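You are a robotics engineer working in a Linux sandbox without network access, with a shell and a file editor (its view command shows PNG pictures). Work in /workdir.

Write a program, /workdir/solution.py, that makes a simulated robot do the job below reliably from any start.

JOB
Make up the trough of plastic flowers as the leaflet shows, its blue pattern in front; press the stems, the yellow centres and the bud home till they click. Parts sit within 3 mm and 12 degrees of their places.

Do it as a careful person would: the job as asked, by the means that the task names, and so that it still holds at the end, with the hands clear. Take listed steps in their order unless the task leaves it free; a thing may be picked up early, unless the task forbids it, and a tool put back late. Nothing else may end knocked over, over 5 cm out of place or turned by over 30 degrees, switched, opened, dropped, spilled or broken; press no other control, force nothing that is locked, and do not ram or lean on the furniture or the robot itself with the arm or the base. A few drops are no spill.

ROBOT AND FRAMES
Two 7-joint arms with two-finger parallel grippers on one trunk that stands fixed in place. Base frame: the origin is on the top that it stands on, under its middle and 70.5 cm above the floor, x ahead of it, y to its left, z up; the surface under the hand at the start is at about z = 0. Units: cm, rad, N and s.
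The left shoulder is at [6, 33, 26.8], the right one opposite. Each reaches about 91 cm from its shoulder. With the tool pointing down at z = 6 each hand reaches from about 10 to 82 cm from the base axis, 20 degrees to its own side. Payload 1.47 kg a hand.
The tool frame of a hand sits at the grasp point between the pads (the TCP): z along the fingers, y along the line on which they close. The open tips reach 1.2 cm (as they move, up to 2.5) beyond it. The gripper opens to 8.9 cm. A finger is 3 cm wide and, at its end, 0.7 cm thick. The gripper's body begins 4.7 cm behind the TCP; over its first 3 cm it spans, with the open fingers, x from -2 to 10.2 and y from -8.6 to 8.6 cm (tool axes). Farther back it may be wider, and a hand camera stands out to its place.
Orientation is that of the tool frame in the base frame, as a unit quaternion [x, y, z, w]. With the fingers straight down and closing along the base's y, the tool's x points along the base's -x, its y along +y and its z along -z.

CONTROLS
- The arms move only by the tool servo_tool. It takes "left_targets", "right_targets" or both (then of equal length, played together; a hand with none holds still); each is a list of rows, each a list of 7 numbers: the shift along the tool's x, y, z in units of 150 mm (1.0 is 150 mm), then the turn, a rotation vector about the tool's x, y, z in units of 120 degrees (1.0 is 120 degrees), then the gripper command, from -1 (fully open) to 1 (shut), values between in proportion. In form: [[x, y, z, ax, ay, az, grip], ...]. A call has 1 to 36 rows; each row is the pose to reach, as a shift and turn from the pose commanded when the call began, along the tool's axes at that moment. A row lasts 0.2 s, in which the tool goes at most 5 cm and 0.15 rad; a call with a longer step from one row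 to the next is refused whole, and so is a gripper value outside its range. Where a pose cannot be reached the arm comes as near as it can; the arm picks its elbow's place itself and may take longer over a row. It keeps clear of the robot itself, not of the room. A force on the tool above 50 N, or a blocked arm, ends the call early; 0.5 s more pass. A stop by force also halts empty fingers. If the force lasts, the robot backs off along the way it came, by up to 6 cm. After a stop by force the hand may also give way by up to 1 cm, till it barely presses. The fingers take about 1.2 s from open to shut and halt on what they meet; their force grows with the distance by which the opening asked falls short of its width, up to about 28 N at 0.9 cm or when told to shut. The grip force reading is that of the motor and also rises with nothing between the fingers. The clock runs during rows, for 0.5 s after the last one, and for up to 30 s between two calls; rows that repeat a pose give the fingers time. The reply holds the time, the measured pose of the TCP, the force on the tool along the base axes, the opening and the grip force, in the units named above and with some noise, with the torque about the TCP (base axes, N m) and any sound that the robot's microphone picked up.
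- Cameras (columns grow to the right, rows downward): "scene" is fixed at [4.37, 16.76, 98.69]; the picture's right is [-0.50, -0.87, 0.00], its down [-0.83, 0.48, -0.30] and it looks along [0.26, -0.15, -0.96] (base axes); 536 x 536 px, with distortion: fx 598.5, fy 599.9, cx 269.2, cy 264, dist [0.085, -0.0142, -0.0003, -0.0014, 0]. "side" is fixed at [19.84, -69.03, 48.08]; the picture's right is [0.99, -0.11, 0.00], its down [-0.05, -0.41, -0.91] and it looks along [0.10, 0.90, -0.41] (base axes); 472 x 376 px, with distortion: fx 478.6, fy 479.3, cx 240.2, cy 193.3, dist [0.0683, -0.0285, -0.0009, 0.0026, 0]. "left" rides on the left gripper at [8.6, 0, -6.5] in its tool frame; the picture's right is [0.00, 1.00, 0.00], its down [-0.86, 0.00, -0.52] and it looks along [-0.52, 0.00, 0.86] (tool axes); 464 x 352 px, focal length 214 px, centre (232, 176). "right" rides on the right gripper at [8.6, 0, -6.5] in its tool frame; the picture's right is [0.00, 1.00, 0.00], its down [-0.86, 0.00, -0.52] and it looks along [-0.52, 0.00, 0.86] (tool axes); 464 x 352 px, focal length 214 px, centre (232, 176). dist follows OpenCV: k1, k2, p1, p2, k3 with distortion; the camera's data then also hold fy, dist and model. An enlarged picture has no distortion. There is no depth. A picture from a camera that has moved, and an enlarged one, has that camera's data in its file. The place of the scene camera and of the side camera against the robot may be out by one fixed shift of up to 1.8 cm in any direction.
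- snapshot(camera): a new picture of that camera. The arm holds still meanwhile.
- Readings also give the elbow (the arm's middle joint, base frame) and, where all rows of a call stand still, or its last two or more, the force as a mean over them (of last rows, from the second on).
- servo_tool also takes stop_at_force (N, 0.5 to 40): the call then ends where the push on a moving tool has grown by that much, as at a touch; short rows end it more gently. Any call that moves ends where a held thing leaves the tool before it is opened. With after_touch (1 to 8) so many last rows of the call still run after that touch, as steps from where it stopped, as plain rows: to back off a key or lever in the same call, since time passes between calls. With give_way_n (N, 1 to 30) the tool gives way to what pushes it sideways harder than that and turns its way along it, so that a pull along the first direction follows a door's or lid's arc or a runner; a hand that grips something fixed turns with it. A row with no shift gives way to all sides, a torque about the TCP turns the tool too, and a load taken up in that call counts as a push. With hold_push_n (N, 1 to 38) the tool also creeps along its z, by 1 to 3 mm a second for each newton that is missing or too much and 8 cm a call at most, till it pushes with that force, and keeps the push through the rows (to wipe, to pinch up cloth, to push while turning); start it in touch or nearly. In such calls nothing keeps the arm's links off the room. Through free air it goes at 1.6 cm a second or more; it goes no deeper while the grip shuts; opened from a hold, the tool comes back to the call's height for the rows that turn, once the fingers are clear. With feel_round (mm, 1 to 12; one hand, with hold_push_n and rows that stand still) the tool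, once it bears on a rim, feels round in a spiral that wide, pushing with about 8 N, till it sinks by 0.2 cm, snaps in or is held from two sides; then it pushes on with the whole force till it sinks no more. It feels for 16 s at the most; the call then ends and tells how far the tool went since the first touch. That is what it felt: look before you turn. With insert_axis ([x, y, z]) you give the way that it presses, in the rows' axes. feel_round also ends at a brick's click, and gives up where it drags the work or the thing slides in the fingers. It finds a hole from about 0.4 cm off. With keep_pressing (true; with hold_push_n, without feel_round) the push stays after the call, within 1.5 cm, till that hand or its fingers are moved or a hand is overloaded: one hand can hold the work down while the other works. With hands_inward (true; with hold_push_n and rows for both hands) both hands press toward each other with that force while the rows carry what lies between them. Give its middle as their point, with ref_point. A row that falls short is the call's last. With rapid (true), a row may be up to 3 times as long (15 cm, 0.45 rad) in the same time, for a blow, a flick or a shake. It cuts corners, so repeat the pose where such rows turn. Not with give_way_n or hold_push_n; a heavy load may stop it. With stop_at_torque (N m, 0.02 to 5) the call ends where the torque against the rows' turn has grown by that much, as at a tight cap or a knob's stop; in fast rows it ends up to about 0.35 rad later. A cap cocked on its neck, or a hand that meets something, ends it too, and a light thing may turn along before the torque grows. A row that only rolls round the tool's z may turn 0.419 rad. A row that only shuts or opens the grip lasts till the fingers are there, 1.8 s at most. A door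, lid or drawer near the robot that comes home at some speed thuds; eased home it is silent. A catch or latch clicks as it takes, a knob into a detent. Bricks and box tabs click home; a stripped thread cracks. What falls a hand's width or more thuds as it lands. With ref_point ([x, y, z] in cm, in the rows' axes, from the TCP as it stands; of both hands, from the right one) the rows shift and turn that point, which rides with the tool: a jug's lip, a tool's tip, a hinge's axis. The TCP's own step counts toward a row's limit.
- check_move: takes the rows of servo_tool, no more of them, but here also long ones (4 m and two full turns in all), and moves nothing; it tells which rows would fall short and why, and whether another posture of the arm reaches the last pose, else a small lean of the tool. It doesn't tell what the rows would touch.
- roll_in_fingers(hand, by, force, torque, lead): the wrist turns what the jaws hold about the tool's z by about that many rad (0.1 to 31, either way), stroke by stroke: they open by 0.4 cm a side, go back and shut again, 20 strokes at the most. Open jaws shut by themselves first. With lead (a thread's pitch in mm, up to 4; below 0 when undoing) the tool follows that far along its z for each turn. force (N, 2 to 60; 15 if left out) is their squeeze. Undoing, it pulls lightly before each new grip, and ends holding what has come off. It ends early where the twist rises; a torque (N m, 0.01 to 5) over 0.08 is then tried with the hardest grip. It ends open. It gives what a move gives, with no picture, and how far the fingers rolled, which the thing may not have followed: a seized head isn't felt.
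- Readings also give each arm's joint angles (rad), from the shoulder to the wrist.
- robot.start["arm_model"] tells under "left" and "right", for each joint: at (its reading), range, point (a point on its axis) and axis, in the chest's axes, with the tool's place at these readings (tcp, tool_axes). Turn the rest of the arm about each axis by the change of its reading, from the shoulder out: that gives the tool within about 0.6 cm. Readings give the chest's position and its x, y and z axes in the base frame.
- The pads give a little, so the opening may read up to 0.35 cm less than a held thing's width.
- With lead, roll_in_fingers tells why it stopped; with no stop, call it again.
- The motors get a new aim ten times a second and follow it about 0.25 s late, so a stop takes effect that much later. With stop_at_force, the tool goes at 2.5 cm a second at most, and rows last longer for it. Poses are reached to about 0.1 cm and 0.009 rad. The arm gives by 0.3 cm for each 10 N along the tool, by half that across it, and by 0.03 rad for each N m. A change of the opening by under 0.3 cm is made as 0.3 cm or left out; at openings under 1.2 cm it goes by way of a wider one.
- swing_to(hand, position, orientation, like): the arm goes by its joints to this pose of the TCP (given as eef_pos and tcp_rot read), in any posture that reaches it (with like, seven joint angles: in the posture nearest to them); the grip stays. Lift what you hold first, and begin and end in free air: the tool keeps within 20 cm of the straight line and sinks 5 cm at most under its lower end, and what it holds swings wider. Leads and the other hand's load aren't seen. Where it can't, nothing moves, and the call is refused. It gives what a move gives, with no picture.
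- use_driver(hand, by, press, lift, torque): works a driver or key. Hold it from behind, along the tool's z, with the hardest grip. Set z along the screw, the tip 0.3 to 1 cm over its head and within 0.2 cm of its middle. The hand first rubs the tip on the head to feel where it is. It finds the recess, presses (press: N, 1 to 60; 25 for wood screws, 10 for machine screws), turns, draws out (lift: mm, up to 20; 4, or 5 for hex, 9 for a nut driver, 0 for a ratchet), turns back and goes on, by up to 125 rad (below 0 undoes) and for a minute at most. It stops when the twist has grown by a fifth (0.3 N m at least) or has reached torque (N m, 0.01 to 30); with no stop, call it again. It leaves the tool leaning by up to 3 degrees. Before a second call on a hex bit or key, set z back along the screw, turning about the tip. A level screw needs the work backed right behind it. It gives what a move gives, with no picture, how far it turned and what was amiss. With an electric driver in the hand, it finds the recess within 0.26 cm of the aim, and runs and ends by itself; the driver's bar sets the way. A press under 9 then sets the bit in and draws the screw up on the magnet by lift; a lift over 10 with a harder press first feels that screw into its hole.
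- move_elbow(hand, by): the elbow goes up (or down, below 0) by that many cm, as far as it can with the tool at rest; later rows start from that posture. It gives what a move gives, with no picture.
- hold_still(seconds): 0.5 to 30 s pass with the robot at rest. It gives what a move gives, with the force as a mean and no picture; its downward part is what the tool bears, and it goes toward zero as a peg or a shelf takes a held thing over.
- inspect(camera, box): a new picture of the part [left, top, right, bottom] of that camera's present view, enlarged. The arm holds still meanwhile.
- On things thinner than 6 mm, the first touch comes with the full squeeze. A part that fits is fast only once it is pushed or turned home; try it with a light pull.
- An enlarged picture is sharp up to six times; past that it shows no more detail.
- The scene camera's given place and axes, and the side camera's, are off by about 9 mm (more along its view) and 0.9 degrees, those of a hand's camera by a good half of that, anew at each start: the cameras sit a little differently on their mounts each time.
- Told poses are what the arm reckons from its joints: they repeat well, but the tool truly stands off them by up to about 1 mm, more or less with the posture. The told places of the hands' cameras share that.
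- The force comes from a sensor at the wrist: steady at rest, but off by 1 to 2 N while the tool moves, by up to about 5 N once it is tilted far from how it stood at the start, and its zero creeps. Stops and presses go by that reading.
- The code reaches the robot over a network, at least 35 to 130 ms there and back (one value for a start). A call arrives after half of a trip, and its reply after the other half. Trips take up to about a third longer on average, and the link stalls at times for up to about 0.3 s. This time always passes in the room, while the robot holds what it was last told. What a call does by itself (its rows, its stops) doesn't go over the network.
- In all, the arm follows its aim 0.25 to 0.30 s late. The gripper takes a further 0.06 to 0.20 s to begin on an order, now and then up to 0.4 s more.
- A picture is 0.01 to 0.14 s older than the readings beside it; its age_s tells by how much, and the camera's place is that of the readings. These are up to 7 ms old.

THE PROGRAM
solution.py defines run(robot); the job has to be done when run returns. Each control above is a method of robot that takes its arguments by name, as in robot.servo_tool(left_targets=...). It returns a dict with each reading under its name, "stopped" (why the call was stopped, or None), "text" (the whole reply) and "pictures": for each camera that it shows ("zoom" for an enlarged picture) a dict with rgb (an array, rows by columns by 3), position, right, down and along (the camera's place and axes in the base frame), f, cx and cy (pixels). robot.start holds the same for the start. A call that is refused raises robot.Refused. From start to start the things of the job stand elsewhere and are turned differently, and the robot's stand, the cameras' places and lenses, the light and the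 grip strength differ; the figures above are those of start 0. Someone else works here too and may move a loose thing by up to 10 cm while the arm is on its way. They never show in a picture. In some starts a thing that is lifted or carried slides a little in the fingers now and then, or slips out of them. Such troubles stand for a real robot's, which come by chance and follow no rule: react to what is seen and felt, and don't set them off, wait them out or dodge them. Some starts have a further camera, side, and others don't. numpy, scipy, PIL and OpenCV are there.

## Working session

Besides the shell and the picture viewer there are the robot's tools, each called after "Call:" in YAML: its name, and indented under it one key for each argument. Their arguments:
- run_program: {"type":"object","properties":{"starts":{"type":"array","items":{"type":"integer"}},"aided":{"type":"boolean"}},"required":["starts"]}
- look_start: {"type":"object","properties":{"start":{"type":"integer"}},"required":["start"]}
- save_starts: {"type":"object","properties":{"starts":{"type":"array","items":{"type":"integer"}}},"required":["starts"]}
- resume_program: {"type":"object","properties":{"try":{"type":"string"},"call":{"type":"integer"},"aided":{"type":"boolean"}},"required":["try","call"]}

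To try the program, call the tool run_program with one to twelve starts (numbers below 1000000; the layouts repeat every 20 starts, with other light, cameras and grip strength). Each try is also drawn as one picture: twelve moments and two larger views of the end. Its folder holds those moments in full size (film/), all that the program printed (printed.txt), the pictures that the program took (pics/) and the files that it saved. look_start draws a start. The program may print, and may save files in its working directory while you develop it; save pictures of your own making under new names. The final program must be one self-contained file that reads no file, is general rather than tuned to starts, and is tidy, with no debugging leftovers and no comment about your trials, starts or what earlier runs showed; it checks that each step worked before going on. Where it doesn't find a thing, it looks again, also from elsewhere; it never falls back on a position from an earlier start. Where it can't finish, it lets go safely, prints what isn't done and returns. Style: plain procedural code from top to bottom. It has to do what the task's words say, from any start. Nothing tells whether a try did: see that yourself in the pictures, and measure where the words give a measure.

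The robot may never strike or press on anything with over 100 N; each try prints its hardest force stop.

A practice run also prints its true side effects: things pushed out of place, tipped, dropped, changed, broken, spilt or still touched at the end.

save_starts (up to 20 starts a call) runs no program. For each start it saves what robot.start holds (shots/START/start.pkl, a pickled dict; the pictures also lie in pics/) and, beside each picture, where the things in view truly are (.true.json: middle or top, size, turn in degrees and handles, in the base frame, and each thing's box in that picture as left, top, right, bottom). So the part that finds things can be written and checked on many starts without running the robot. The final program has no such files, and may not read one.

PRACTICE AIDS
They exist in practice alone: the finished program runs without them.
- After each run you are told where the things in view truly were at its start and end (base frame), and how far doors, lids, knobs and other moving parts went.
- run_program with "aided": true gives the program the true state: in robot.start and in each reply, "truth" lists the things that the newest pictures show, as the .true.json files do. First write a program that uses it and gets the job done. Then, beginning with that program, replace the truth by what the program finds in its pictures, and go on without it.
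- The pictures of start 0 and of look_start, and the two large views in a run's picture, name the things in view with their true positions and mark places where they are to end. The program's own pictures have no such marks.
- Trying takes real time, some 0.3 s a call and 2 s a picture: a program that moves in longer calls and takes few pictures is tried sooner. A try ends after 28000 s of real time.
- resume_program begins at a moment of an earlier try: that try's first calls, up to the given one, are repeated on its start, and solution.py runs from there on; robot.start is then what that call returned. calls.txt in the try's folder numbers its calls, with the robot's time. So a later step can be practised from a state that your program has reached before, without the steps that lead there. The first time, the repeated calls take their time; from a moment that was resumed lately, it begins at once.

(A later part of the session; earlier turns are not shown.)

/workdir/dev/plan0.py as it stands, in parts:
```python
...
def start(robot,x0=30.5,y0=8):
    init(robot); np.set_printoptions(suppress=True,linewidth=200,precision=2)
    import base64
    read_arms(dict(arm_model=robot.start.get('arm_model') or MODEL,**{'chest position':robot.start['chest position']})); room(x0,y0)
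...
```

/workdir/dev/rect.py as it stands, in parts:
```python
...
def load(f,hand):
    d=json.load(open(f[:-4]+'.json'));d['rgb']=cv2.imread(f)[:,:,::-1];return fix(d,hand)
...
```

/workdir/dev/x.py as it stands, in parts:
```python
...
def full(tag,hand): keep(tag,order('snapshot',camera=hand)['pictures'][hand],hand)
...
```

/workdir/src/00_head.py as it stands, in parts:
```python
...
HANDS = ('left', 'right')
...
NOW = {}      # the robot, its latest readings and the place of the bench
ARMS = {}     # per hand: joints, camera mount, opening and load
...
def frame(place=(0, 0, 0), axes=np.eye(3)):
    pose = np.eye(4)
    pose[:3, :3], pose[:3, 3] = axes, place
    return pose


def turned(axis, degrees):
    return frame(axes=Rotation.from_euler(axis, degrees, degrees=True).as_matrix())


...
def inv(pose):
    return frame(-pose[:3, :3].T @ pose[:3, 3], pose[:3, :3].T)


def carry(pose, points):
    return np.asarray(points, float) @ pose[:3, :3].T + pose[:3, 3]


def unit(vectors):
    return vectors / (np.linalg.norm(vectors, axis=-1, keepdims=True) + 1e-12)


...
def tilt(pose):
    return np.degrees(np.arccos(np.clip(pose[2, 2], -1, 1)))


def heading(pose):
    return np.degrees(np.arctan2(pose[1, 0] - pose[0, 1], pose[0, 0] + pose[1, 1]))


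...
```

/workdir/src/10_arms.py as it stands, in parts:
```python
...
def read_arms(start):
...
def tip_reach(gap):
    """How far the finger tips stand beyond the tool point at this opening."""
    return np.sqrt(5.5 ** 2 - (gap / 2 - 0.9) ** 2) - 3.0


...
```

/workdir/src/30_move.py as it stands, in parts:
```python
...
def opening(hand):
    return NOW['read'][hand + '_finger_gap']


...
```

View /workdir/dev/v.png

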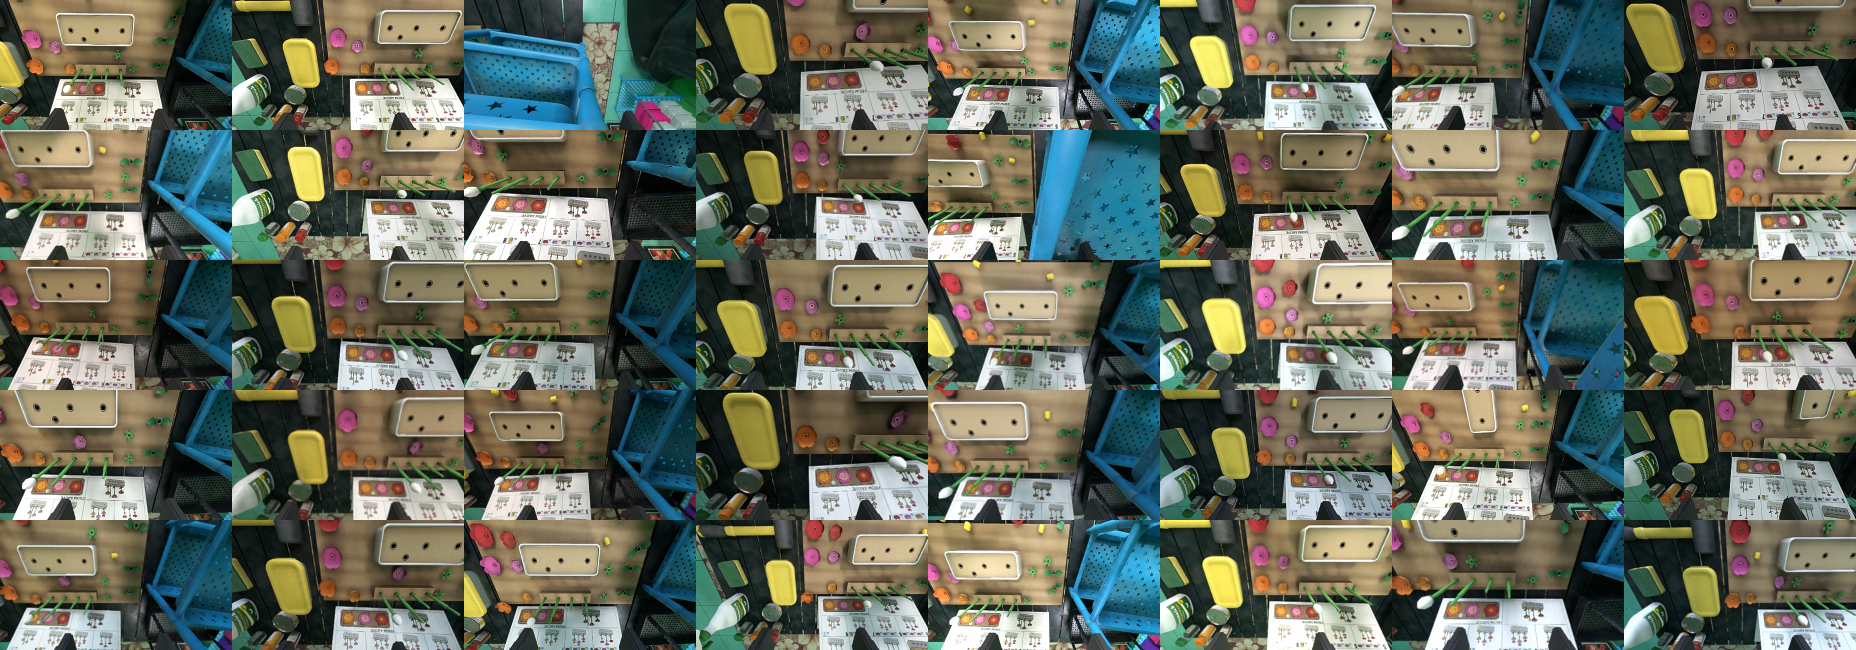

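```bash
cd /workdir; cat > dev/q.py <<'E'
import pickle,json,glob,sys,numpy as np,cv2
import matplotlib
E
python dev/q.py 2>&1 | tail -1; cat > dev/q.py <<'E'
import pickle,json,glob,sys,numpy as np,cv2
np.set_printoptions(precision=2,suppress=True,linewidth=200)
def chroma(P): 
    L=np.log(P.astype(float)+10); return np.stack([L[...,0]-L[...,1],L[...,1]-L[...,2]],-1)
ALL={};Bs=[]
for i in range(20):
    s=pickle.load(open(f'shots/{i}/start.pkl','rb'))
    for c in('left','right'):
        im=s['pictures'][c]['rgb'];C=chroma(im)
        P=C[im.max(2)>60];b=np.array([.2,.3])
        for k in range(10):
            m=np.linalg.norm(P-b,axis=1)<0.13
            if m.sum(): b=P[m].mean(0)
        if m.sum()<3000: continue
        Bs.append(b)
        for t in json.load(open(f'shots/{i}/pics/000_{c}.true.json'))['things']:
            if 'box' not in t: continue
            l,tp,r,bt=t['box']
            if r-l<7 or bt-tp<7: continue
            n=t['name'];k=[w for w in('calyx','leaf','large red','large pink','large orange','small red','small pink','small orange','yellow') if w in n]
            if not k: continue
            w,h=(r-l)//4,(bt-tp)//4;Q=C[tp+h:bt-h,l+w:r-w].reshape(-1,2)-b
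            d=np.linalg.norm(Q,axis=1);Q=Q[d>=np.median(d)]
            if np.median(d)>0.12: ALL.setdefault(k[0],[]).append(np.median(Q,0))
print('board',np.percentile(Bs,[0,10,50,90,100],axis=0).T)
for k,v in ALL.items(): print(k,len(v),np.percentile(v,[3,15,50,85,97],axis=0).T.tolist().__repr__()[:0],*np.percentile(v,[3,15,50,85,97],axis=0).T)
L=pickle.load(open('runs/014_start0/log.pkl','rb'))
ims=[]
for i in(5,17,23,25,29,41,49,53,62,14):
    C=chroma(cv2.GaussianBlur(L[i]['rgb'],(0,0),1))[L[i]['rgb'].max(2)>25]
    H=np.histogram2d(C[:,1],C[:,0],bins=300,range=[[-1,2],[-1.25,1.75]])[0][::-1]
    H=np.clip(np.log1p(H)*50,0,255).astype(np.uint8);H=cv2.cvtColor(H,cv2.COLOR_GRAY2BGR)
    H[::50,:]|=np.array([0,60,0],np.uint8);H[:,25::50]|=np.array([0,60,0],np.uint8);H[200]=H[:,125]=(0,0,200);cv2.putText(H,L[i]['tag'],(3,14),0,.5,(0,255,255));ims.append(H)
cv2.imwrite('dev/v.png',np.vstack([np.hstack(ims[:5]),np.hstack(ims[5:])]))
E
python dev/q.py
```

```text
ModuleNotFoundError: No module named 'matplotlib'
board [[0.01 0.09 0.13 0.17 0.2 ]
 [0.15 0.22 0.28 0.33 0.34]]
leaf 68  [-0.94 -0.89 -0.84 -0.77 -0.58] [0.02 0.22 0.27 0.3  0.35]
calyx 85  [-0.68 -0.66 -0.61 -0.58 -0.51] [0.19 0.27 0.31 0.38 0.43]
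large pink 30  [0.57 0.6  0.62 0.64 0.66] [-0.77 -0.76 -0.74 -0.72 -0.71]
small pink 38  [0.3  0.31 0.33 0.34 0.35] [-0.57 -0.57 -0.55 -0.53 -0.51]
large orange 38  [0.38 0.42 0.44 0.47 0.48] [0.43 0.45 0.46 0.49 0.49]
small orange 39  [0.24 0.25 0.27 0.29 0.3 ] [0.43 0.44 0.46 0.49 0.5 ]
yellow 13  [-0.09 -0.04 -0.02  0.    0.01] [0.66 0.69 0.76 0.87 0.94]
large red 13  [0.88 0.89 0.9  0.93 0.96] [-0.35 -0.33 -0.31 -0.3  -0.29]
small red 16  [0.72 0.73 0.74 0.78 0.81] [-0.25 -0.23 -0.22 -0.19 -0.19]
```

View /workdir/dev/v.png

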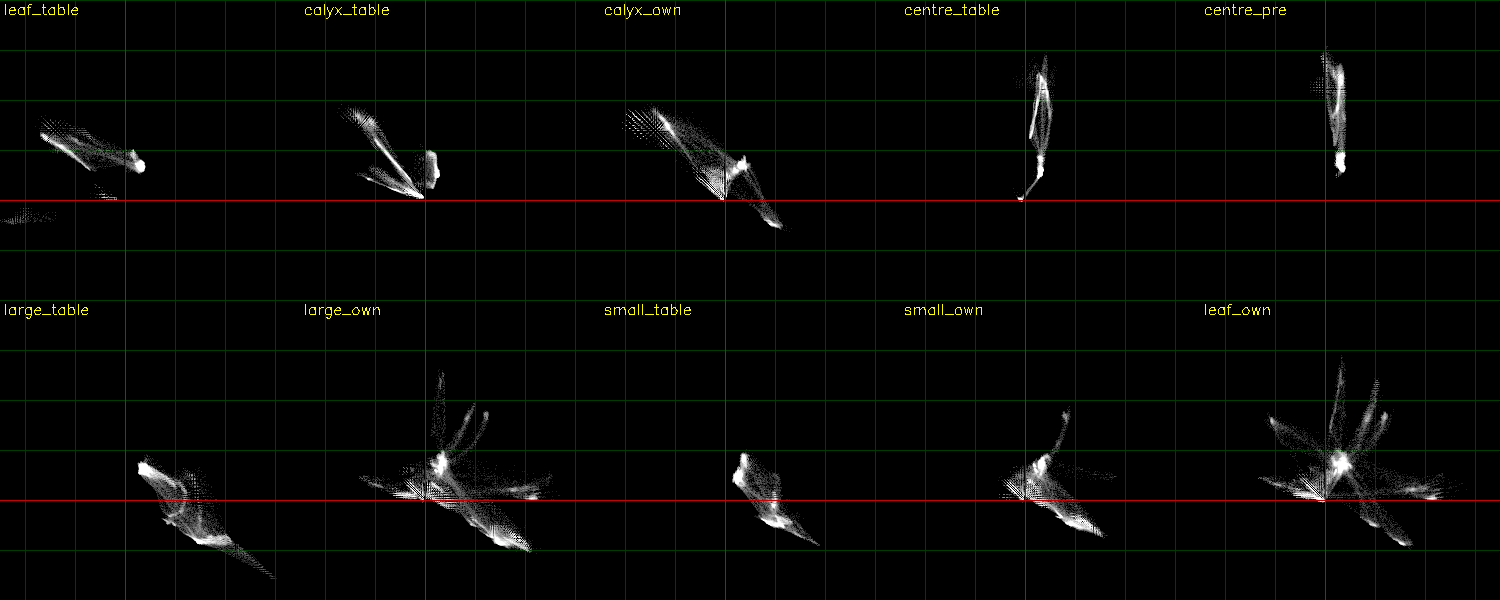

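```bash
cd /workdir/src; cat > 20_mesh.py <<'E'

# ---------------------------------------------------------------- shapes

def grid_faces(rows, columns, closed):
    index = np.arange(rows * columns).reshape(rows, columns)
    if closed:
        index = np.c_[index, index[:, 0]]
    a, b, c, d = (part.ravel() for part in (index[:-1, :-1], index[:-1, 1:], index[1:, 1:], index[1:, :-1]))
    return np.r_[np.c_[a, b, c], np.c_[a, c, d]]


def lathe(profile, at=(0, 0, 0), sides=20):
    """A round piece from (radius, height) pairs."""
    angles = np.arange(sides) * 2 * np.pi / sides
    points = [(r * np.cos(a), r * np.sin(a), z) for r, z in profile for a in angles]
    return [(np.array(points) + at, grid_faces(len(profile), sides, True))]


def tube(radius, height, bore):
    return lathe([(bore, 0), (radius, 0), (radius, height), (bore, height), (bore, 0)])


def petals(count, ribs):
    """A ring of petals. A rib is radius, height, half width, and how far its ends lie in and up."""
    points = [(r - inward * a * a, half * a, z + rise * a * a)
              for r, z, half, inward, rise in ribs for a in np.linspace(-1, 1, 5)]
    return [(carry(turned('z', 360 * k / count), points), grid_faces(len(ribs), 5, False)) for k in range(count)]


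def block(x, y, z):
    ring = np.array([(x[0], y[0]), (x[1], y[0]), (x[1], y[1]), (x[0], y[1])], float)
    middle = ring * 0.01 + ring.mean(0) * 0.99
    rings = zip((middle, ring, ring, middle), (z[0], z[0], z[1], z[1]))
    return [(np.array([(*p, height) for points, height in rings for p in points]), grid_faces(4, 4, True))]


def shape(pieces, **facts):
    """Join pieces to one mesh, with its edges and a cloud of points on its surface."""
    starts = np.cumsum([0] + [len(points) for points, _ in pieces])
    points = np.vstack([points for points, _ in pieces])
    faces = np.vstack([faces + start for (_, faces), start in zip(pieces, starts)])
    sides = {}
    for k, face in enumerate(faces):
        for a, b in zip(face, np.roll(face, 1)):
            sides.setdefault((min(a, b), max(a, b)), []).append(k)
    cloud = []
    for a, b, c in points[faces]:
        n, m, o = (int(np.linalg.norm(side) / 0.3) + 2 for side in (a - b, b - c, c - a))
        a, b, c = (a, b, c) if n <= min(m, o) else (b, c, a) if m <= o else (c, a, b)
        cloud.append(np.linspace(np.linspace(a, b, min(n, m, o)), c, max(n, m, o)).reshape(-1, 3))
    cloud = np.vstack(cloud)
    cloud = cloud[np.unique(np.round(cloud / 0.25), axis=0, return_index=True)[1]]
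    middle = np.array([0, 0, (points[:, 2].min() + points[:, 2].max()) / 2])
    return dict(points=points, faces=faces, edges=np.array(list(sides)), cloud=cloud, middle=middle,
                beside=np.array([(pair[0], pair[-1]) for pair in sides.values()]),
                radius=np.linalg.norm(points - middle, axis=1).max(), **facts)

E
cat > 40_see.py <<'E'

# ---------------------------------------------------------------- seeing

LENS = frame([8.63, 0, -6.52]) @ turned('y', -31.15) @ turned('z', 90)
# Each colour is a stretch of (log red/green, log green/blue), from pale to deep.
HUES = [('green', (-0.17, 0.20), (-0.80, 1.00)), ('green', (-0.30, 0.27), (-1.00, 0.78)),
        ('red', (0.55, 0.04), (1.50, -0.03)), ('pink', (0.27, -0.15), (1.30, -0.70)),
        ('orange', (0.33, 0.62), (0.85, 1.20)), ('yellow', (0.09, 0.72), (0.13, 1.60)),
        ('wood', (0.09, 0.20), (0.15, 0.42)), ('grey', (0.02, 0.00), (-0.08, 0.03)),
        ('room', (-0.20, 0.05), (-0.70, 0.22)), ('room', (-0.25, -0.08), (-1.40, -0.30))]
WOOD = np.array([0.13, 0.28])


def chroma(rgb):
    logs = np.log(rgb + 10.)
    return logs[..., :2] - logs[..., 1:]


def colour_cast(rgb):
    """How far the board's colour in this picture lies from its usual one."""
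    values = chroma(rgb[::3, ::3].astype(np.float32))[rgb[::3, ::3].max(2) > 50]
    middle = WOOD
    for _ in range(10):
        near = values[np.linalg.norm(values - middle, axis=1) < 0.13]
        if len(near) < 300:
            return np.zeros(2)
        middle = near.mean(0)
    return middle - WOOD


def likeness(view, colour):
    """For each pixel, from 0 to 1, how surely it has this colour."""
    if colour not in view['maps']:
        smooth = view['smooth']
        light = smooth.mean(2)
        if colour == 'dark':
            lead = (0.55 * np.median(light) - light) / (0.05 * np.median(light) + 1)
        else:
            values = chroma(smooth) - view['cast'].astype(np.float32)
            own, other = np.full((2, *light.shape), 9, np.float32)
            for name, pale, deep in HUES:
                x, y = values[..., 0] - pale[0], values[..., 1] - pale[1]
                dx, dy = deep[0] - pale[0], deep[1] - pale[1]
                share = np.clip((x * dx + y * dy) / (dx * dx + dy * dy), 0, 1)
                nearest = own if name == colour else other
                np.minimum(nearest, np.hypot(x - share * dx, y - share * dy), out=nearest)
            lead = np.minimum((other - own) / 0.035, (smooth.max(2) - 14) / 3)
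        view['maps'][colour] = (0.5 + 0.5 * np.tanh(lead / 2)).astype(np.float32)
    return view['maps'][colour]


def as_view(picture, hand=None):
    told = frame(picture['position'], np.array([picture['right'], picture['down'], picture['along']]).T)
    return dict(hand=hand, told=told, f=picture['f'], centre=np.array([picture['cx'], picture['cy']]) - 0.5,
                size=np.array(picture['rgb'].shape[1::-1]), maps={}, dist=picture.get('dist', (0, 0)),
                smooth=cv2.GaussianBlur(picture['rgb'].astype(np.float32), (0, 0), 0.9),
                cast=ARMS[hand]['cast'] if hand else colour_cast(picture['rgb']),
                gap=opening(hand) if hand else None)


def eye(view):
    """The camera's true pose, from the told one and its measured seat on the hand."""
    return view['told'] @ ARMS[view['hand']]['mount'] if view['hand'] else view['told']


def tool_in(view):
    return view['told'] @ inv(LENS)


def pixels(view, points):
    """Where points fall in a view, and their depth."""
    seen = carry(inv(eye(view)), points)
    depth = np.maximum(seen[..., 2], 0.5)
    flat = seen[..., :2] / depth[..., None]
    square = np.minimum((flat ** 2).sum(-1, keepdims=True), 2)
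    return flat * (1 + view['dist'][0] * square + view['dist'][1] * square ** 2) * view['f'] + view['centre'], depth


def within(view, spots, border=0):
    return ((spots > border) & (spots < view['size'] - 1 - border)).all(-1)


def sample(image, spots):
    return cv2.remap(image, np.clip(spots, -9, 9999).astype(np.float32), None, cv2.INTER_LINEAR)


def silhouette(view, form, pose, scale=1.0):
    spots = (pixels(view, carry(pose, form['points']))[0] + 0.5) * scale - 0.5
    mask = np.zeros((view['size'][::-1] * scale).astype(int), np.uint8)
    for corners in np.round(np.clip(spots, -2e4, 2e4) * 8).astype(np.int32)[form['faces']]:
        cv2.fillConvexPoly(mask, corners, 1, shift=3)
    return mask


def outline(view, form, pose, count=200):
    """Points of a shape that lie on its outline in a view, and the outward directions there."""
    spots = pixels(view, carry(pose, form['points']))[0]
    a, b, c = spots[form['faces']].transpose(1, 0, 2)
    facing = (b - a)[:, 0] * (c - a)[:, 1] > (b - a)[:, 1] * (c - a)[:, 0]
    one, two = form['beside'].T
    edges = form['edges'][(facing[one] != facing[two]) | (one == two)]
    lines = spots[edges[:, 1]] - spots[edges[:, 0]]
    ends = np.r_[0, np.cumsum(np.minimum(np.linalg.norm(lines, axis=1), 3000))]
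    marks = np.arange(0.5, ends[-1], 2.5)
    k = np.searchsorted(ends, marks) - 1
    share = ((marks - ends[k]) / (ends[k + 1] - ends[k]))[:, None]
    points = form['points'][edges[k, 0]] * (1 - share) + form['points'][edges[k, 1]] * share
    spots, across = pixels(view, carry(pose, points))[0], unit(lines[k] @ [[0, 1], [-1, 0]])
    keep = np.flatnonzero(within(view, spots, 7))
    mask = silhouette(view, form, pose)
    left, right = (mask[tuple(np.round(spots[keep] + s * across[keep]).astype(int).T[::-1])].astype(int) for s in (-2, 2))
    across[keep] *= (left - right)[:, None]
    keep = keep[left != right]
    keep = keep[np.linspace(0, len(keep) - 1, min(count, len(keep))).astype(int)]
    return points[keep], across[keep], edges[k[keep]], share[keep]


def finger_blocks(gap):
    tip, y = tip_reach(gap), gap / 2
    half = np.array([[[-1.5, 1.5], [y, y + 0.7], [tip - 4.1, tip]],
                     [[-0.75, 0.75], [y + 0.7, y + 1.3], [tip - 4.1, tip - 0.7]],
                     [[-2.1, 2.1], [y + 0.15, y + 4.3], [-8, tip - 3.9]]])
    other = half.copy()
    other[:, 1] = -half[:, 1, ::-1]
    return np.concatenate([half, other, [[[-3, 3], [-5.3, 5.3], [-20, -4.3]]]])


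def in_sight(view, points, others):
    """Which points the camera sees past its own fingers and past the points of other things."""
    to_tool = inv(tool_in(view))
    origin = carry(to_tool, eye(view)[:3, 3])
    rays = carry(to_tool, points) - origin + 1e-9
    blocks = finger_blocks(view['gap']) + [-0.06, 0.06]
    hits = np.sort((blocks[None] - origin[:, None]) / rays[:, None, :, None], axis=3)
    enter, leave = hits[..., 0].max(2), hits[..., 1].min(2)
    free = ~((enter < leave) & (enter < 1) & (leave > 0)).any(1)
    if len(others) and len(points):
        spots, depth = pixels(view, points)
        near, theirs = pixels(view, others)
        close = (theirs < depth.max()) & within(view, near, -20)
        cover = cdist(spots, near[close]) < 0.22 * view['f'] / theirs[close]
        free &= ~(cover & (theirs[close] < depth[:, None] - 0.15)).any(1)
    return free


def find_edges(view, colour, spots, across, reach):
    """How far out from each spot the colour ends, in pixels, and whether it plainly does."""
    steps = np.arange(-reach - 5, reach + 6)
    line = spots[:, None] + steps[:, None] * across[:, None]
    aside = across[:, None] @ [[0, 1], [-1, 0]]
    shade = sum(sample(view['smooth'], line + s * aside) for s in (-1, 0, 1)) / 3
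    slope = np.linalg.norm(np.gradient(np.sqrt(shade + 20), axis=1), axis=2)
    alike = ndimage.uniform_filter1d(sample(likeness(view, colour), line), 3, axis=1)
    drop = alike[:, 1:-9] - alike[:, 9:-1]
    peak = (slope[:, 5:-5] >= slope[:, 4:-6]) & (slope[:, 5:-5] >= slope[:, 6:-4])
    score = peak * np.sqrt(slope[:, 5:-5]) * (drop > 0.3) * drop * within(view, line[:, 5:-5], 5) / (1 + (steps[5:-5] / reach) ** 2)
    rows, best = np.arange(len(spots)), score.argmax(1)
    before, at, after = (slope[rows, best + 5 + s] for s in (-1, 0, 1))
    return best - reach + np.clip((after - before) / (2 * (2 * at - before - after) + 1e-6), -0.5, 0.5), score.max(1) > 0


def nudged(pose, change):
    return pose @ frame(change[:3], Rotation.from_rotvec(change[3:]).as_matrix())


def fit(form, colour, pose, views, others=(), doubt=(1, 1, 1, 20, 20, 20), reaches=(0.7, 0.5, 0.3, 0.2, 0.12, 0.08)):
    """Move a shape till its outline lies on the edges of its colour in all the views.

    doubt is how far off the given pose may be along and about its own axes. Returns the
    pose and the share of the visible outline that was found.
    """
    pivot = frame(form.get('pivot', form['middle']))
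    start, change, drift = pose @ pivot, np.zeros(6), np.zeros((len(views), 2))
    prior = 1 / np.r_[doubt[:3], np.radians(doubt[3:]), [0.025] * drift.size] ** 2
    found = 0.
    for reach in reaches:
        placed = nudged(start, change)
        rows, gaps, weights, good, total = [], [], [], 0, 0
        for k, view in enumerate(views):
            points, across = outline(view, form, placed @ inv(pivot))[:2]
            points = points - pivot[:3, 3]
            free = in_sight(view, carry(placed, points), others)
            points, across = points[free], across[free]
            if len(points) < 8:
                continue
            spots, depth = pixels(view, carry(placed, points))
            size = depth / view['f']
            gap, plain = find_edges(view, colour, spots + drift[k] / size[:, None], across, int(np.clip(reach / size.mean(), 2, 70)))
            row = np.zeros((len(points), len(prior)))
            for j, step in enumerate(np.eye(6) * 1e-4):
                row[:, j] = ((pixels(view, carry(nudged(start, change + step), points))[0] - spots) * across).sum(1) * size / 1e-4
            row[:, 6 + 2 * k:8 + 2 * k] = across
            rows.append(row[plain])
            gaps.append((gap * size)[plain])
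            weights.append(np.full(plain.sum(), 40 / max(len(points), 60) / (0.012 + 0.2 * size.mean()) ** 2))
            good += (plain & (abs(gap) * size < 0.04 + size)).sum()
            total += len(points)
        if not total or sum(map(len, gaps)) < 8:
            return pose, 0.
        rows, gaps, weights = np.vstack(rows), np.concatenate(gaps), np.concatenate(weights)
        step, state = np.zeros(len(prior)), np.r_[change, drift.ravel()]
        for width in reach * np.array([0.6, 0.4, 0.25, 0.2]):
            trust = weights / (1 + ((gaps - rows @ step) / width) ** 2) ** 2
            step = np.linalg.solve(rows.T * trust @ rows + np.diag(prior), rows.T * trust @ gaps - prior * state)
        change, drift, found = change + step[:6], drift + step[6:].reshape(-1, 2), good / total
    return nudged(start, change) @ inv(pivot), found

E
cd ..; cat > dev/lib.py <<'E'
import sys,os,pickle,json,time
os.chdir('/workdir')
def load_src(*names):
    for n in names: exec(compile(open(f'src/{n}.py').read(),n,'exec'),globals())
import glob
load_src(*[os.path.basename(f)[:-3] for f in sorted(glob.glob('src/*.py'))])
np.set_printoptions(suppress=True,linewidth=200,precision=3)
CAL={'left':([-0.137,0.599,-0.192],[-0.289,0.195,-0.317]),'right':([-0.548,0.447,0.88],[-0.203,-0.086,-0.054])}
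def setup(n=0):
    st=pickle.load(open(f'shots/{n}/start.pkl','rb'));NOW['read']=st;read_arms(st)
    for h in HANDS:
        ARMS[h]['cast']=colour_cast(st['pictures'][h]['rgb'])
        if n==0: ARMS[h]['mount']=frame(LENS[:3,:3].T@CAL[h][0],Rotation.from_rotvec(np.radians(CAL[h][1])).as_matrix())
    return st
def V(d):
    NOW['read']=d['read'];return as_view(d,d['hand'])
def draw(view,form,pose,colour=None,others=(),k=1.0,gam=0.8,text=''):
    im=(255*(np.clip(view['smooth'][:,:,::-1],0,255)/255)**gam).astype(np.uint8);im=cv2.resize(im,None,fx=k,fy=k,interpolation=cv2.INTER_CUBIC)
    pts=carry(pose,outline(view,form,pose,600)[0])
    if len(pts):
        fr=in_sight(view,pts,others)
        for u,f in zip(pixels(view,pts)[0],fr): cv2.circle(im,tuple(np.round(((u+.5)*k-.5)*8).astype(int).tolist()),4,(255,255,255) if f else (255,0,0),-1,cv2.LINE_AA,3)
    cv2.putText(im,text,(3,14),0,0.5,(0,255,255),1)
    return im
def sheet(ims,cols,out='dev/v.png'):
    H=max(i.shape[0] for i in ims);W=max(i.shape[1] for i in ims)
    ims=[np.pad(i,((0,H-i.shape[0]),(0,W-i.shape[1]),(0,0))) for i in ims]
    while len(ims)%cols: ims.append(ims[0]*0)
    cv2.imwrite(out,np.vstack([np.hstack(ims[j:j+cols]) for j in range(0,len(ims),cols)]))
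def ps(p): return f"{p[:3,3]} tilt {tilt(p):.1f} hd {heading(p):.1f}"
E
cat > dev/shapefit.py <<'E'
exec(open('/workdir/dev/lib.py').read())
setup();L=pickle.load(open('runs/014_start0/log.pkl','rb'))
kind=sys.argv[1]
INIT=dict(
 calyx=(5,'green',[.66,1.2,.29],[[.6,.6,.08,0,0],[.85,.72,.27,0,.03],[1.15,.87,.33,0,.04],[1.45,1.02,.25,0,.03],[1.62,1.12,.06,0,0]],[((15,16,17,18,19),[17.7,18.4,0],-109),((21,),None,-109),((22,23),None,-109)]),
 leaf=(2,'green',[.7,1.3,.5],[[.7,.6,.1,0,0],[1.1,.9,.7,0,.1],[1.7,1.2,1.1,0,.2],[2.4,1.45,1.1,0,.2],[3.1,1.6,.6,0,.1],[3.6,1.6,.03,0,0]],[((4,5,6),[42.5,30.5,.8],-90)]),
 large=(6,'pink',[.55,.7,.29],[[.65,.25,.3,.07,0],[1.5,.35,.95,.3,0],[2.3,.6,1.4,.45,0],[2.7,1.1,1.5,.45,0],[2.9,1.7,1.2,.25,0],[2.97,2.1,.75,.1,0],[3.0,2.3,.15,0,0]],[((37,38,39,40,41,42),[33.5,-14.8,.8],-90),((43,44,45,46,47,48,49),None,-90)]),
 small=(5,'pink',[.55,.7,.29],[[.65,.25,.35,.1,0],[1.2,.3,.8,.3,0],[1.7,.5,1.15,.45,0],[1.9,.9,1.25,.45,0],[2.0,1.4,1.05,.28,0],[2.05,1.75,.65,.1,0],[2.05,1.9,.12,0,0]],[((50,51,52,53,54,55),[36.1,-8.1,.8],-5),((56,57,58,59,60,61,62),None,-5)]))
n,colour,hub,ribs,groups=INIT[kind]
x0=np.r_[hub,np.ravel(ribs)];x=x0.copy()
if os.path.exists(f'dev/{kind}.npy'): x=np.load(f'dev/{kind}.npy')
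def pieces(x): return tube(*x[:3])+petals(n,x[3:].reshape(-1,5))
form=shape(pieces(x))
views=[];poses=[]
def tl(d): return frame(d['read']['left_eef_pos'],Rotation.from_quat(d['read']['left_tcp_rot']).as_matrix())
table=frame(groups[0][1])@turned('z',groups[0][2])
pre={'calyx':20,'large':42,'small':55}.get(kind)
for g,(idx,p,yaw) in enumerate(groups):
    vs=[V(L[i]) for i in idx]
    if p is not None:
        P,q=fit(form,colour,table,vs);table=P;print(ps(P),q);ps_=[P]*len(vs)
    else:
        ps_=[tl(L[i])@inv(tl(L[pre]))@table for i in idx]
    for i,v,P in zip(idx,vs,ps_):
        if p is None: P,q=fit(form,colour,P,[v],doubt=(.2,.2,.2,3,3,3))
        v['group']=g if p is not None else -1;v['i']=i;views.append(v);poses.append(P)
def hidden(v,pts):
    if v['hand']=='left': return in_sight(v,pts,())
    u=dict(v);T=tl(L[v['i']]);o=carry(inv(T),eye(v)[:3,3]);rays=carry(inv(T),pts)-o+1e-9
    bl=finger_blocks(L[v['i']]['read']['left_finger_gap'])+[-.25,.25];h=np.sort((bl[None]-o[:,None])/rays[:,None,:,None],axis=3)
    e,l=h[...,0].max(2),h[...,1].min(2);return ~((e<l)&(e<1)).any(1)
nv=len(views);d=np.zeros(6+6*nv);base=list(poses)
def place(k,d): return nudged(nudged(base[k],d[:6]) if views[k]['group']==0 else base[k],d[6+6*k:12+6*k])
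for it,reach in enumerate((.3,.3,.2,.2,.15,.12,.1,.08,.08,.06,.06)):
    form=shape(pieces(x));obs=[]
    for k,v in enumerate(views):
        P=place(k,d);pts,ac,ed,sh=outline(v,form,P,300);m=hidden(v,carry(P,pts));pts,ac,ed,sh=pts[m],ac[m],ed[m],sh[m]
        u,z=pixels(v,carry(P,pts));s=z/v['f'];gap,ok=find_edges(v,colour,u,ac,int(max(3,reach/s.mean())))
        obs.append((ed[ok],sh[ok],ac[ok],(u+gap[:,None]*ac)[ok],s[ok]))
    def res(y,split=False):
        pts=np.vstack([p for p,_ in pieces(y[:len(x)])]);d=y[len(x):];out=[]
        for k,(v,(ed,sh,ac,u,s)) in enumerate(zip(views,obs)):
            out.append(((pixels(v,carry(place(k,d),pts[ed[:,0]]*(1-sh)+pts[ed[:,1]]*sh))[0]-u)*ac).sum(1)*s)
        if split: return out
        r=np.concatenate(out)/0.015;r=np.sign(r)*np.sqrt(np.log1p(r*r))
        pr=[d[6+6*k:12+6*k]/([.01,.01,.01,.001,.001,.001] if v['group']==0 else [.1,.1,.1,.02,.02,.02]) for k,v in enumerate(views)]
        top=pts[:,2].max()-dict(calyx=1.2,leaf=1.72,large=2.33,small=1.9)[kind]
        return np.r_[r,(y[:len(x)]-x0)/0.12,(y[:len(x)]-x)/0.06,np.ravel(pr),top/0.01]
    y=least_squares(res,np.r_[x,d],max_nfev=6).x;x,d=y[:len(x)],y[len(x):]
print('rms',[round(float(np.median(abs(r)))*10,2) for r in res(y,True)]);print(x[:3].round(2).tolist(),x[3:].reshape(-1,5).round(2).tolist());print(ps(place(0,d)))
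np.save(f'dev/{kind}.npy',x);form=shape(pieces(x));print(np.ptp(form['points'],axis=0))
sheet([draw(v,form,place(k,d),text=str(v['i'])) for k,v in enumerate(views)][:12],4)
E
time python dev/shapefit.py large
```

```text
[ 33.479 -15.      0.829] tilt 0.9 hd -87.8 0.7158333333333333
rms [0.17, 0.12, 0.12, 0.17, 0.12, 0.09, 0.11, 0.09, 0.04, 0.04, 0.03, 0.09, 0.11]
[0.61, 0.66, 0.36] [[0.73, 0.25, 0.37, 0.08, -0.03], [1.61, 0.48, 0.84, 0.15, -0.04], [2.49, 0.73, 1.22, 0.39, -0.11], [2.67, 1.01, 1.39, 0.38, -0.06], [2.82, 1.63, 1.18, 0.2, -0.09], [2.94, 2.06, 0.84, 0.12, 0.03], [3.0, 2.27, 0.43, 0.06, 0.01]]
[ 33.476 -15.008   0.849] tilt 0.4 hd -88.3
[5.992 5.709 2.274]
real	0m13.998s
user	0m20.838s
sys	0m0.204s
```

View /workdir/dev/v.png

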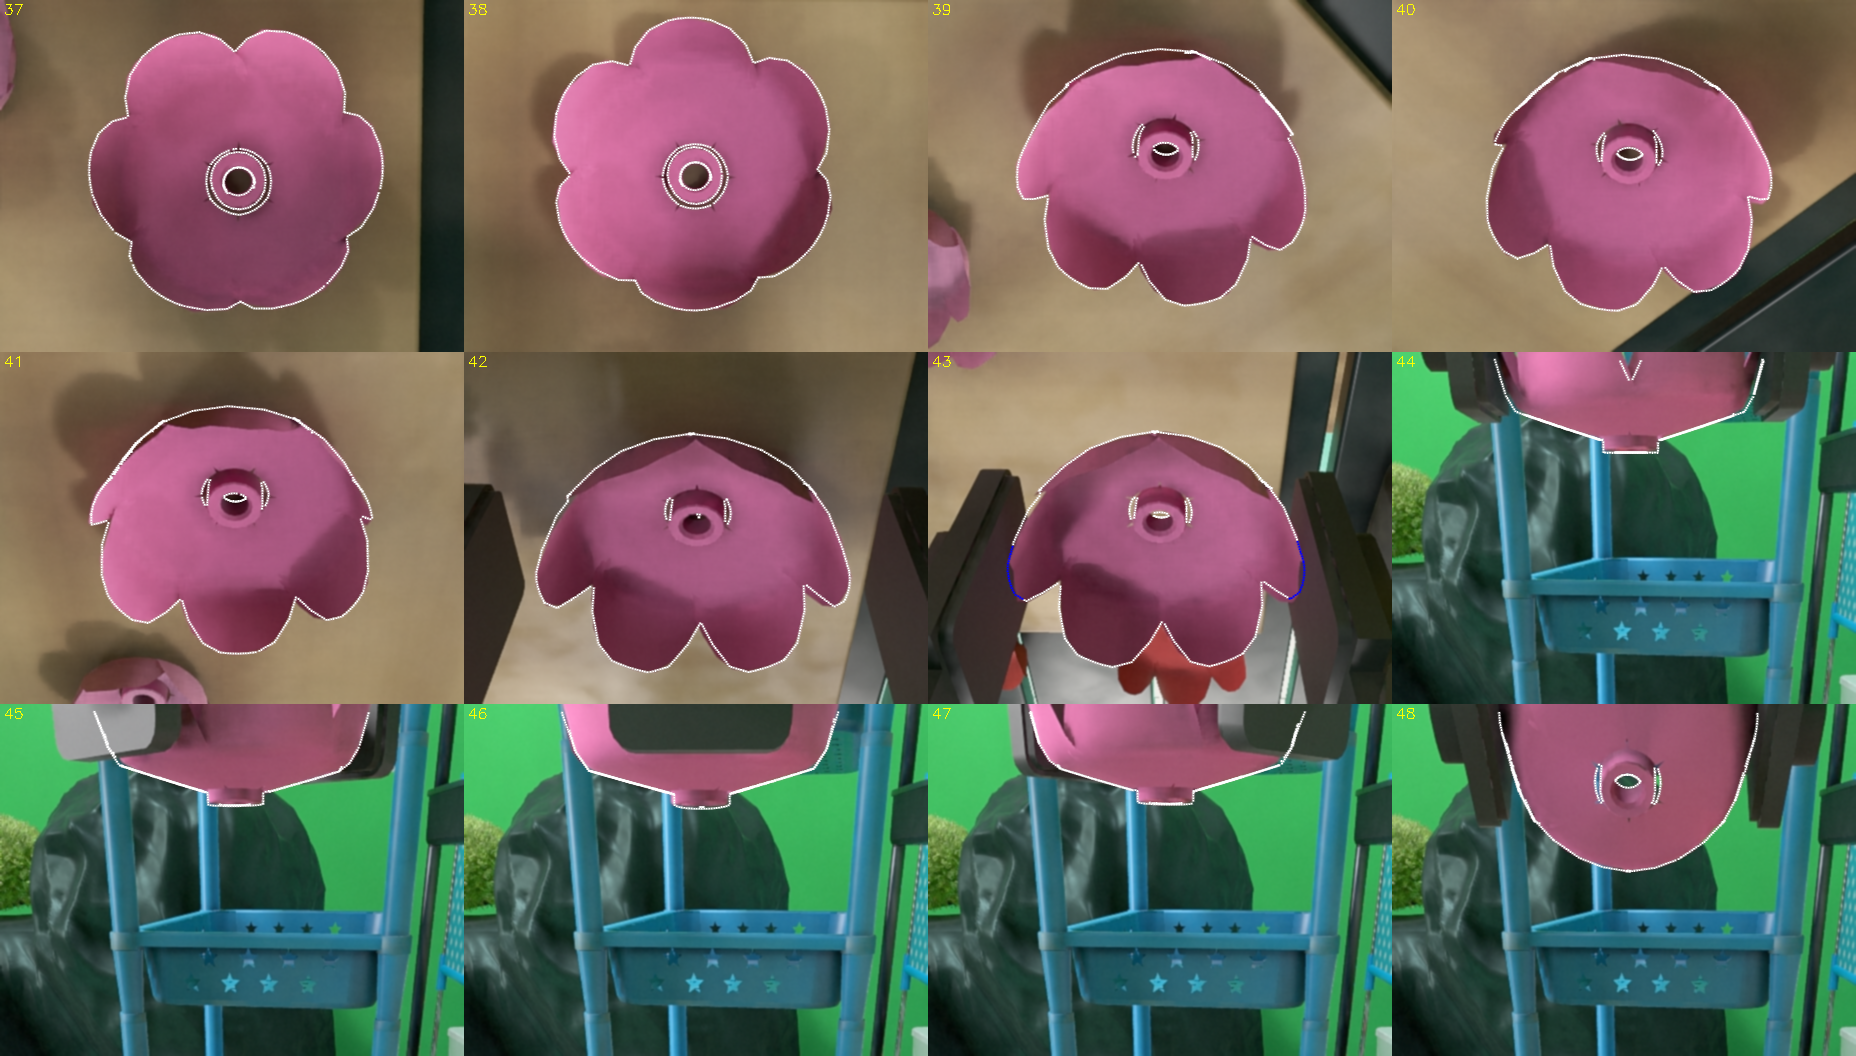

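```bash
cd /workdir; for k in small calyx leaf; do python dev/shapefit.py $k; cp dev/v.png dev/v_$k.png; done; python - <<'E'
import cv2,numpy as np
ims=[cv2.imread(f'dev/v_{k}.png') for k in('small','calyx','leaf')]
im=np.vstack([ims[0][:704],ims[1],ims[2]]);cv2.imwrite('dev/v.png',im)
E
```

```text
[36.1   -8.334  0.838] tilt 1.6 hd -3.0 0.675
rms [0.13, 0.12, 0.11, 0.09, 0.1, 0.11, 0.1, 0.03, 0.05, 0.04, 0.05, 0.1, 0.1]
[0.61, 0.61, 0.37] [[0.71, 0.23, 0.38, 0.11, -0.01], [1.29, 0.35, 0.78, 0.24, -0.03], [1.72, 0.45, 1.05, 0.35, -0.04], [1.85, 0.83, 1.14, 0.35, -0.09], [1.98, 1.43, 0.92, 0.26, 0.1], [2.04, 1.78, 0.65, 0.11, -0.07], [2.06, 1.86, 0.28, 0.05, 0.01]]
[36.077 -8.319  0.883] tilt 0.7 hd -2.5
[4.007 4.091 1.874]
[17.737 18.414  0.15 ] tilt 9.8 hd -110.4 0.272
rms [0.1, 0.09, 0.12, 0.14, 0.1, 0.1, 0.06, 0.08]
[0.8, 1.16, 0.32] [[0.56, 0.66, 0.11, 0.04, 0.05], [0.92, 0.78, 0.41, -0.07, 0.09], [1.19, 0.88, 0.47, -0.04, 0.05], [1.5, 0.99, 0.42, -0.05, -0.0], [1.79, 1.02, 0.3, 0.08, 0.01]]
[17.702 18.268  0.121] tilt 0.2 hd -107.9
[3.353 3.461 1.159]
[42.53  30.357  0.869] tilt 1.7 hd -90.3 0.6666666666666666
rms [0.05, 0.05, 0.05]
[0.79, 1.37, 0.51] [[0.66, 0.52, 0.21, 0.02, -0.11], [1.21, 0.92, 0.94, -0.11, 0.12], [1.73, 1.18, 1.15, -0.03, 0.18], [2.35, 1.45, 1.09, 0.05, 0.2], [3.01, 1.62, 0.72, 0.09, 0.12], [3.61, 1.53, 0.12, 0.02, 0.03]]
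[42.494 30.365  0.874] tilt 0.1 hd -90.2
[7.225 2.291 1.737]
```

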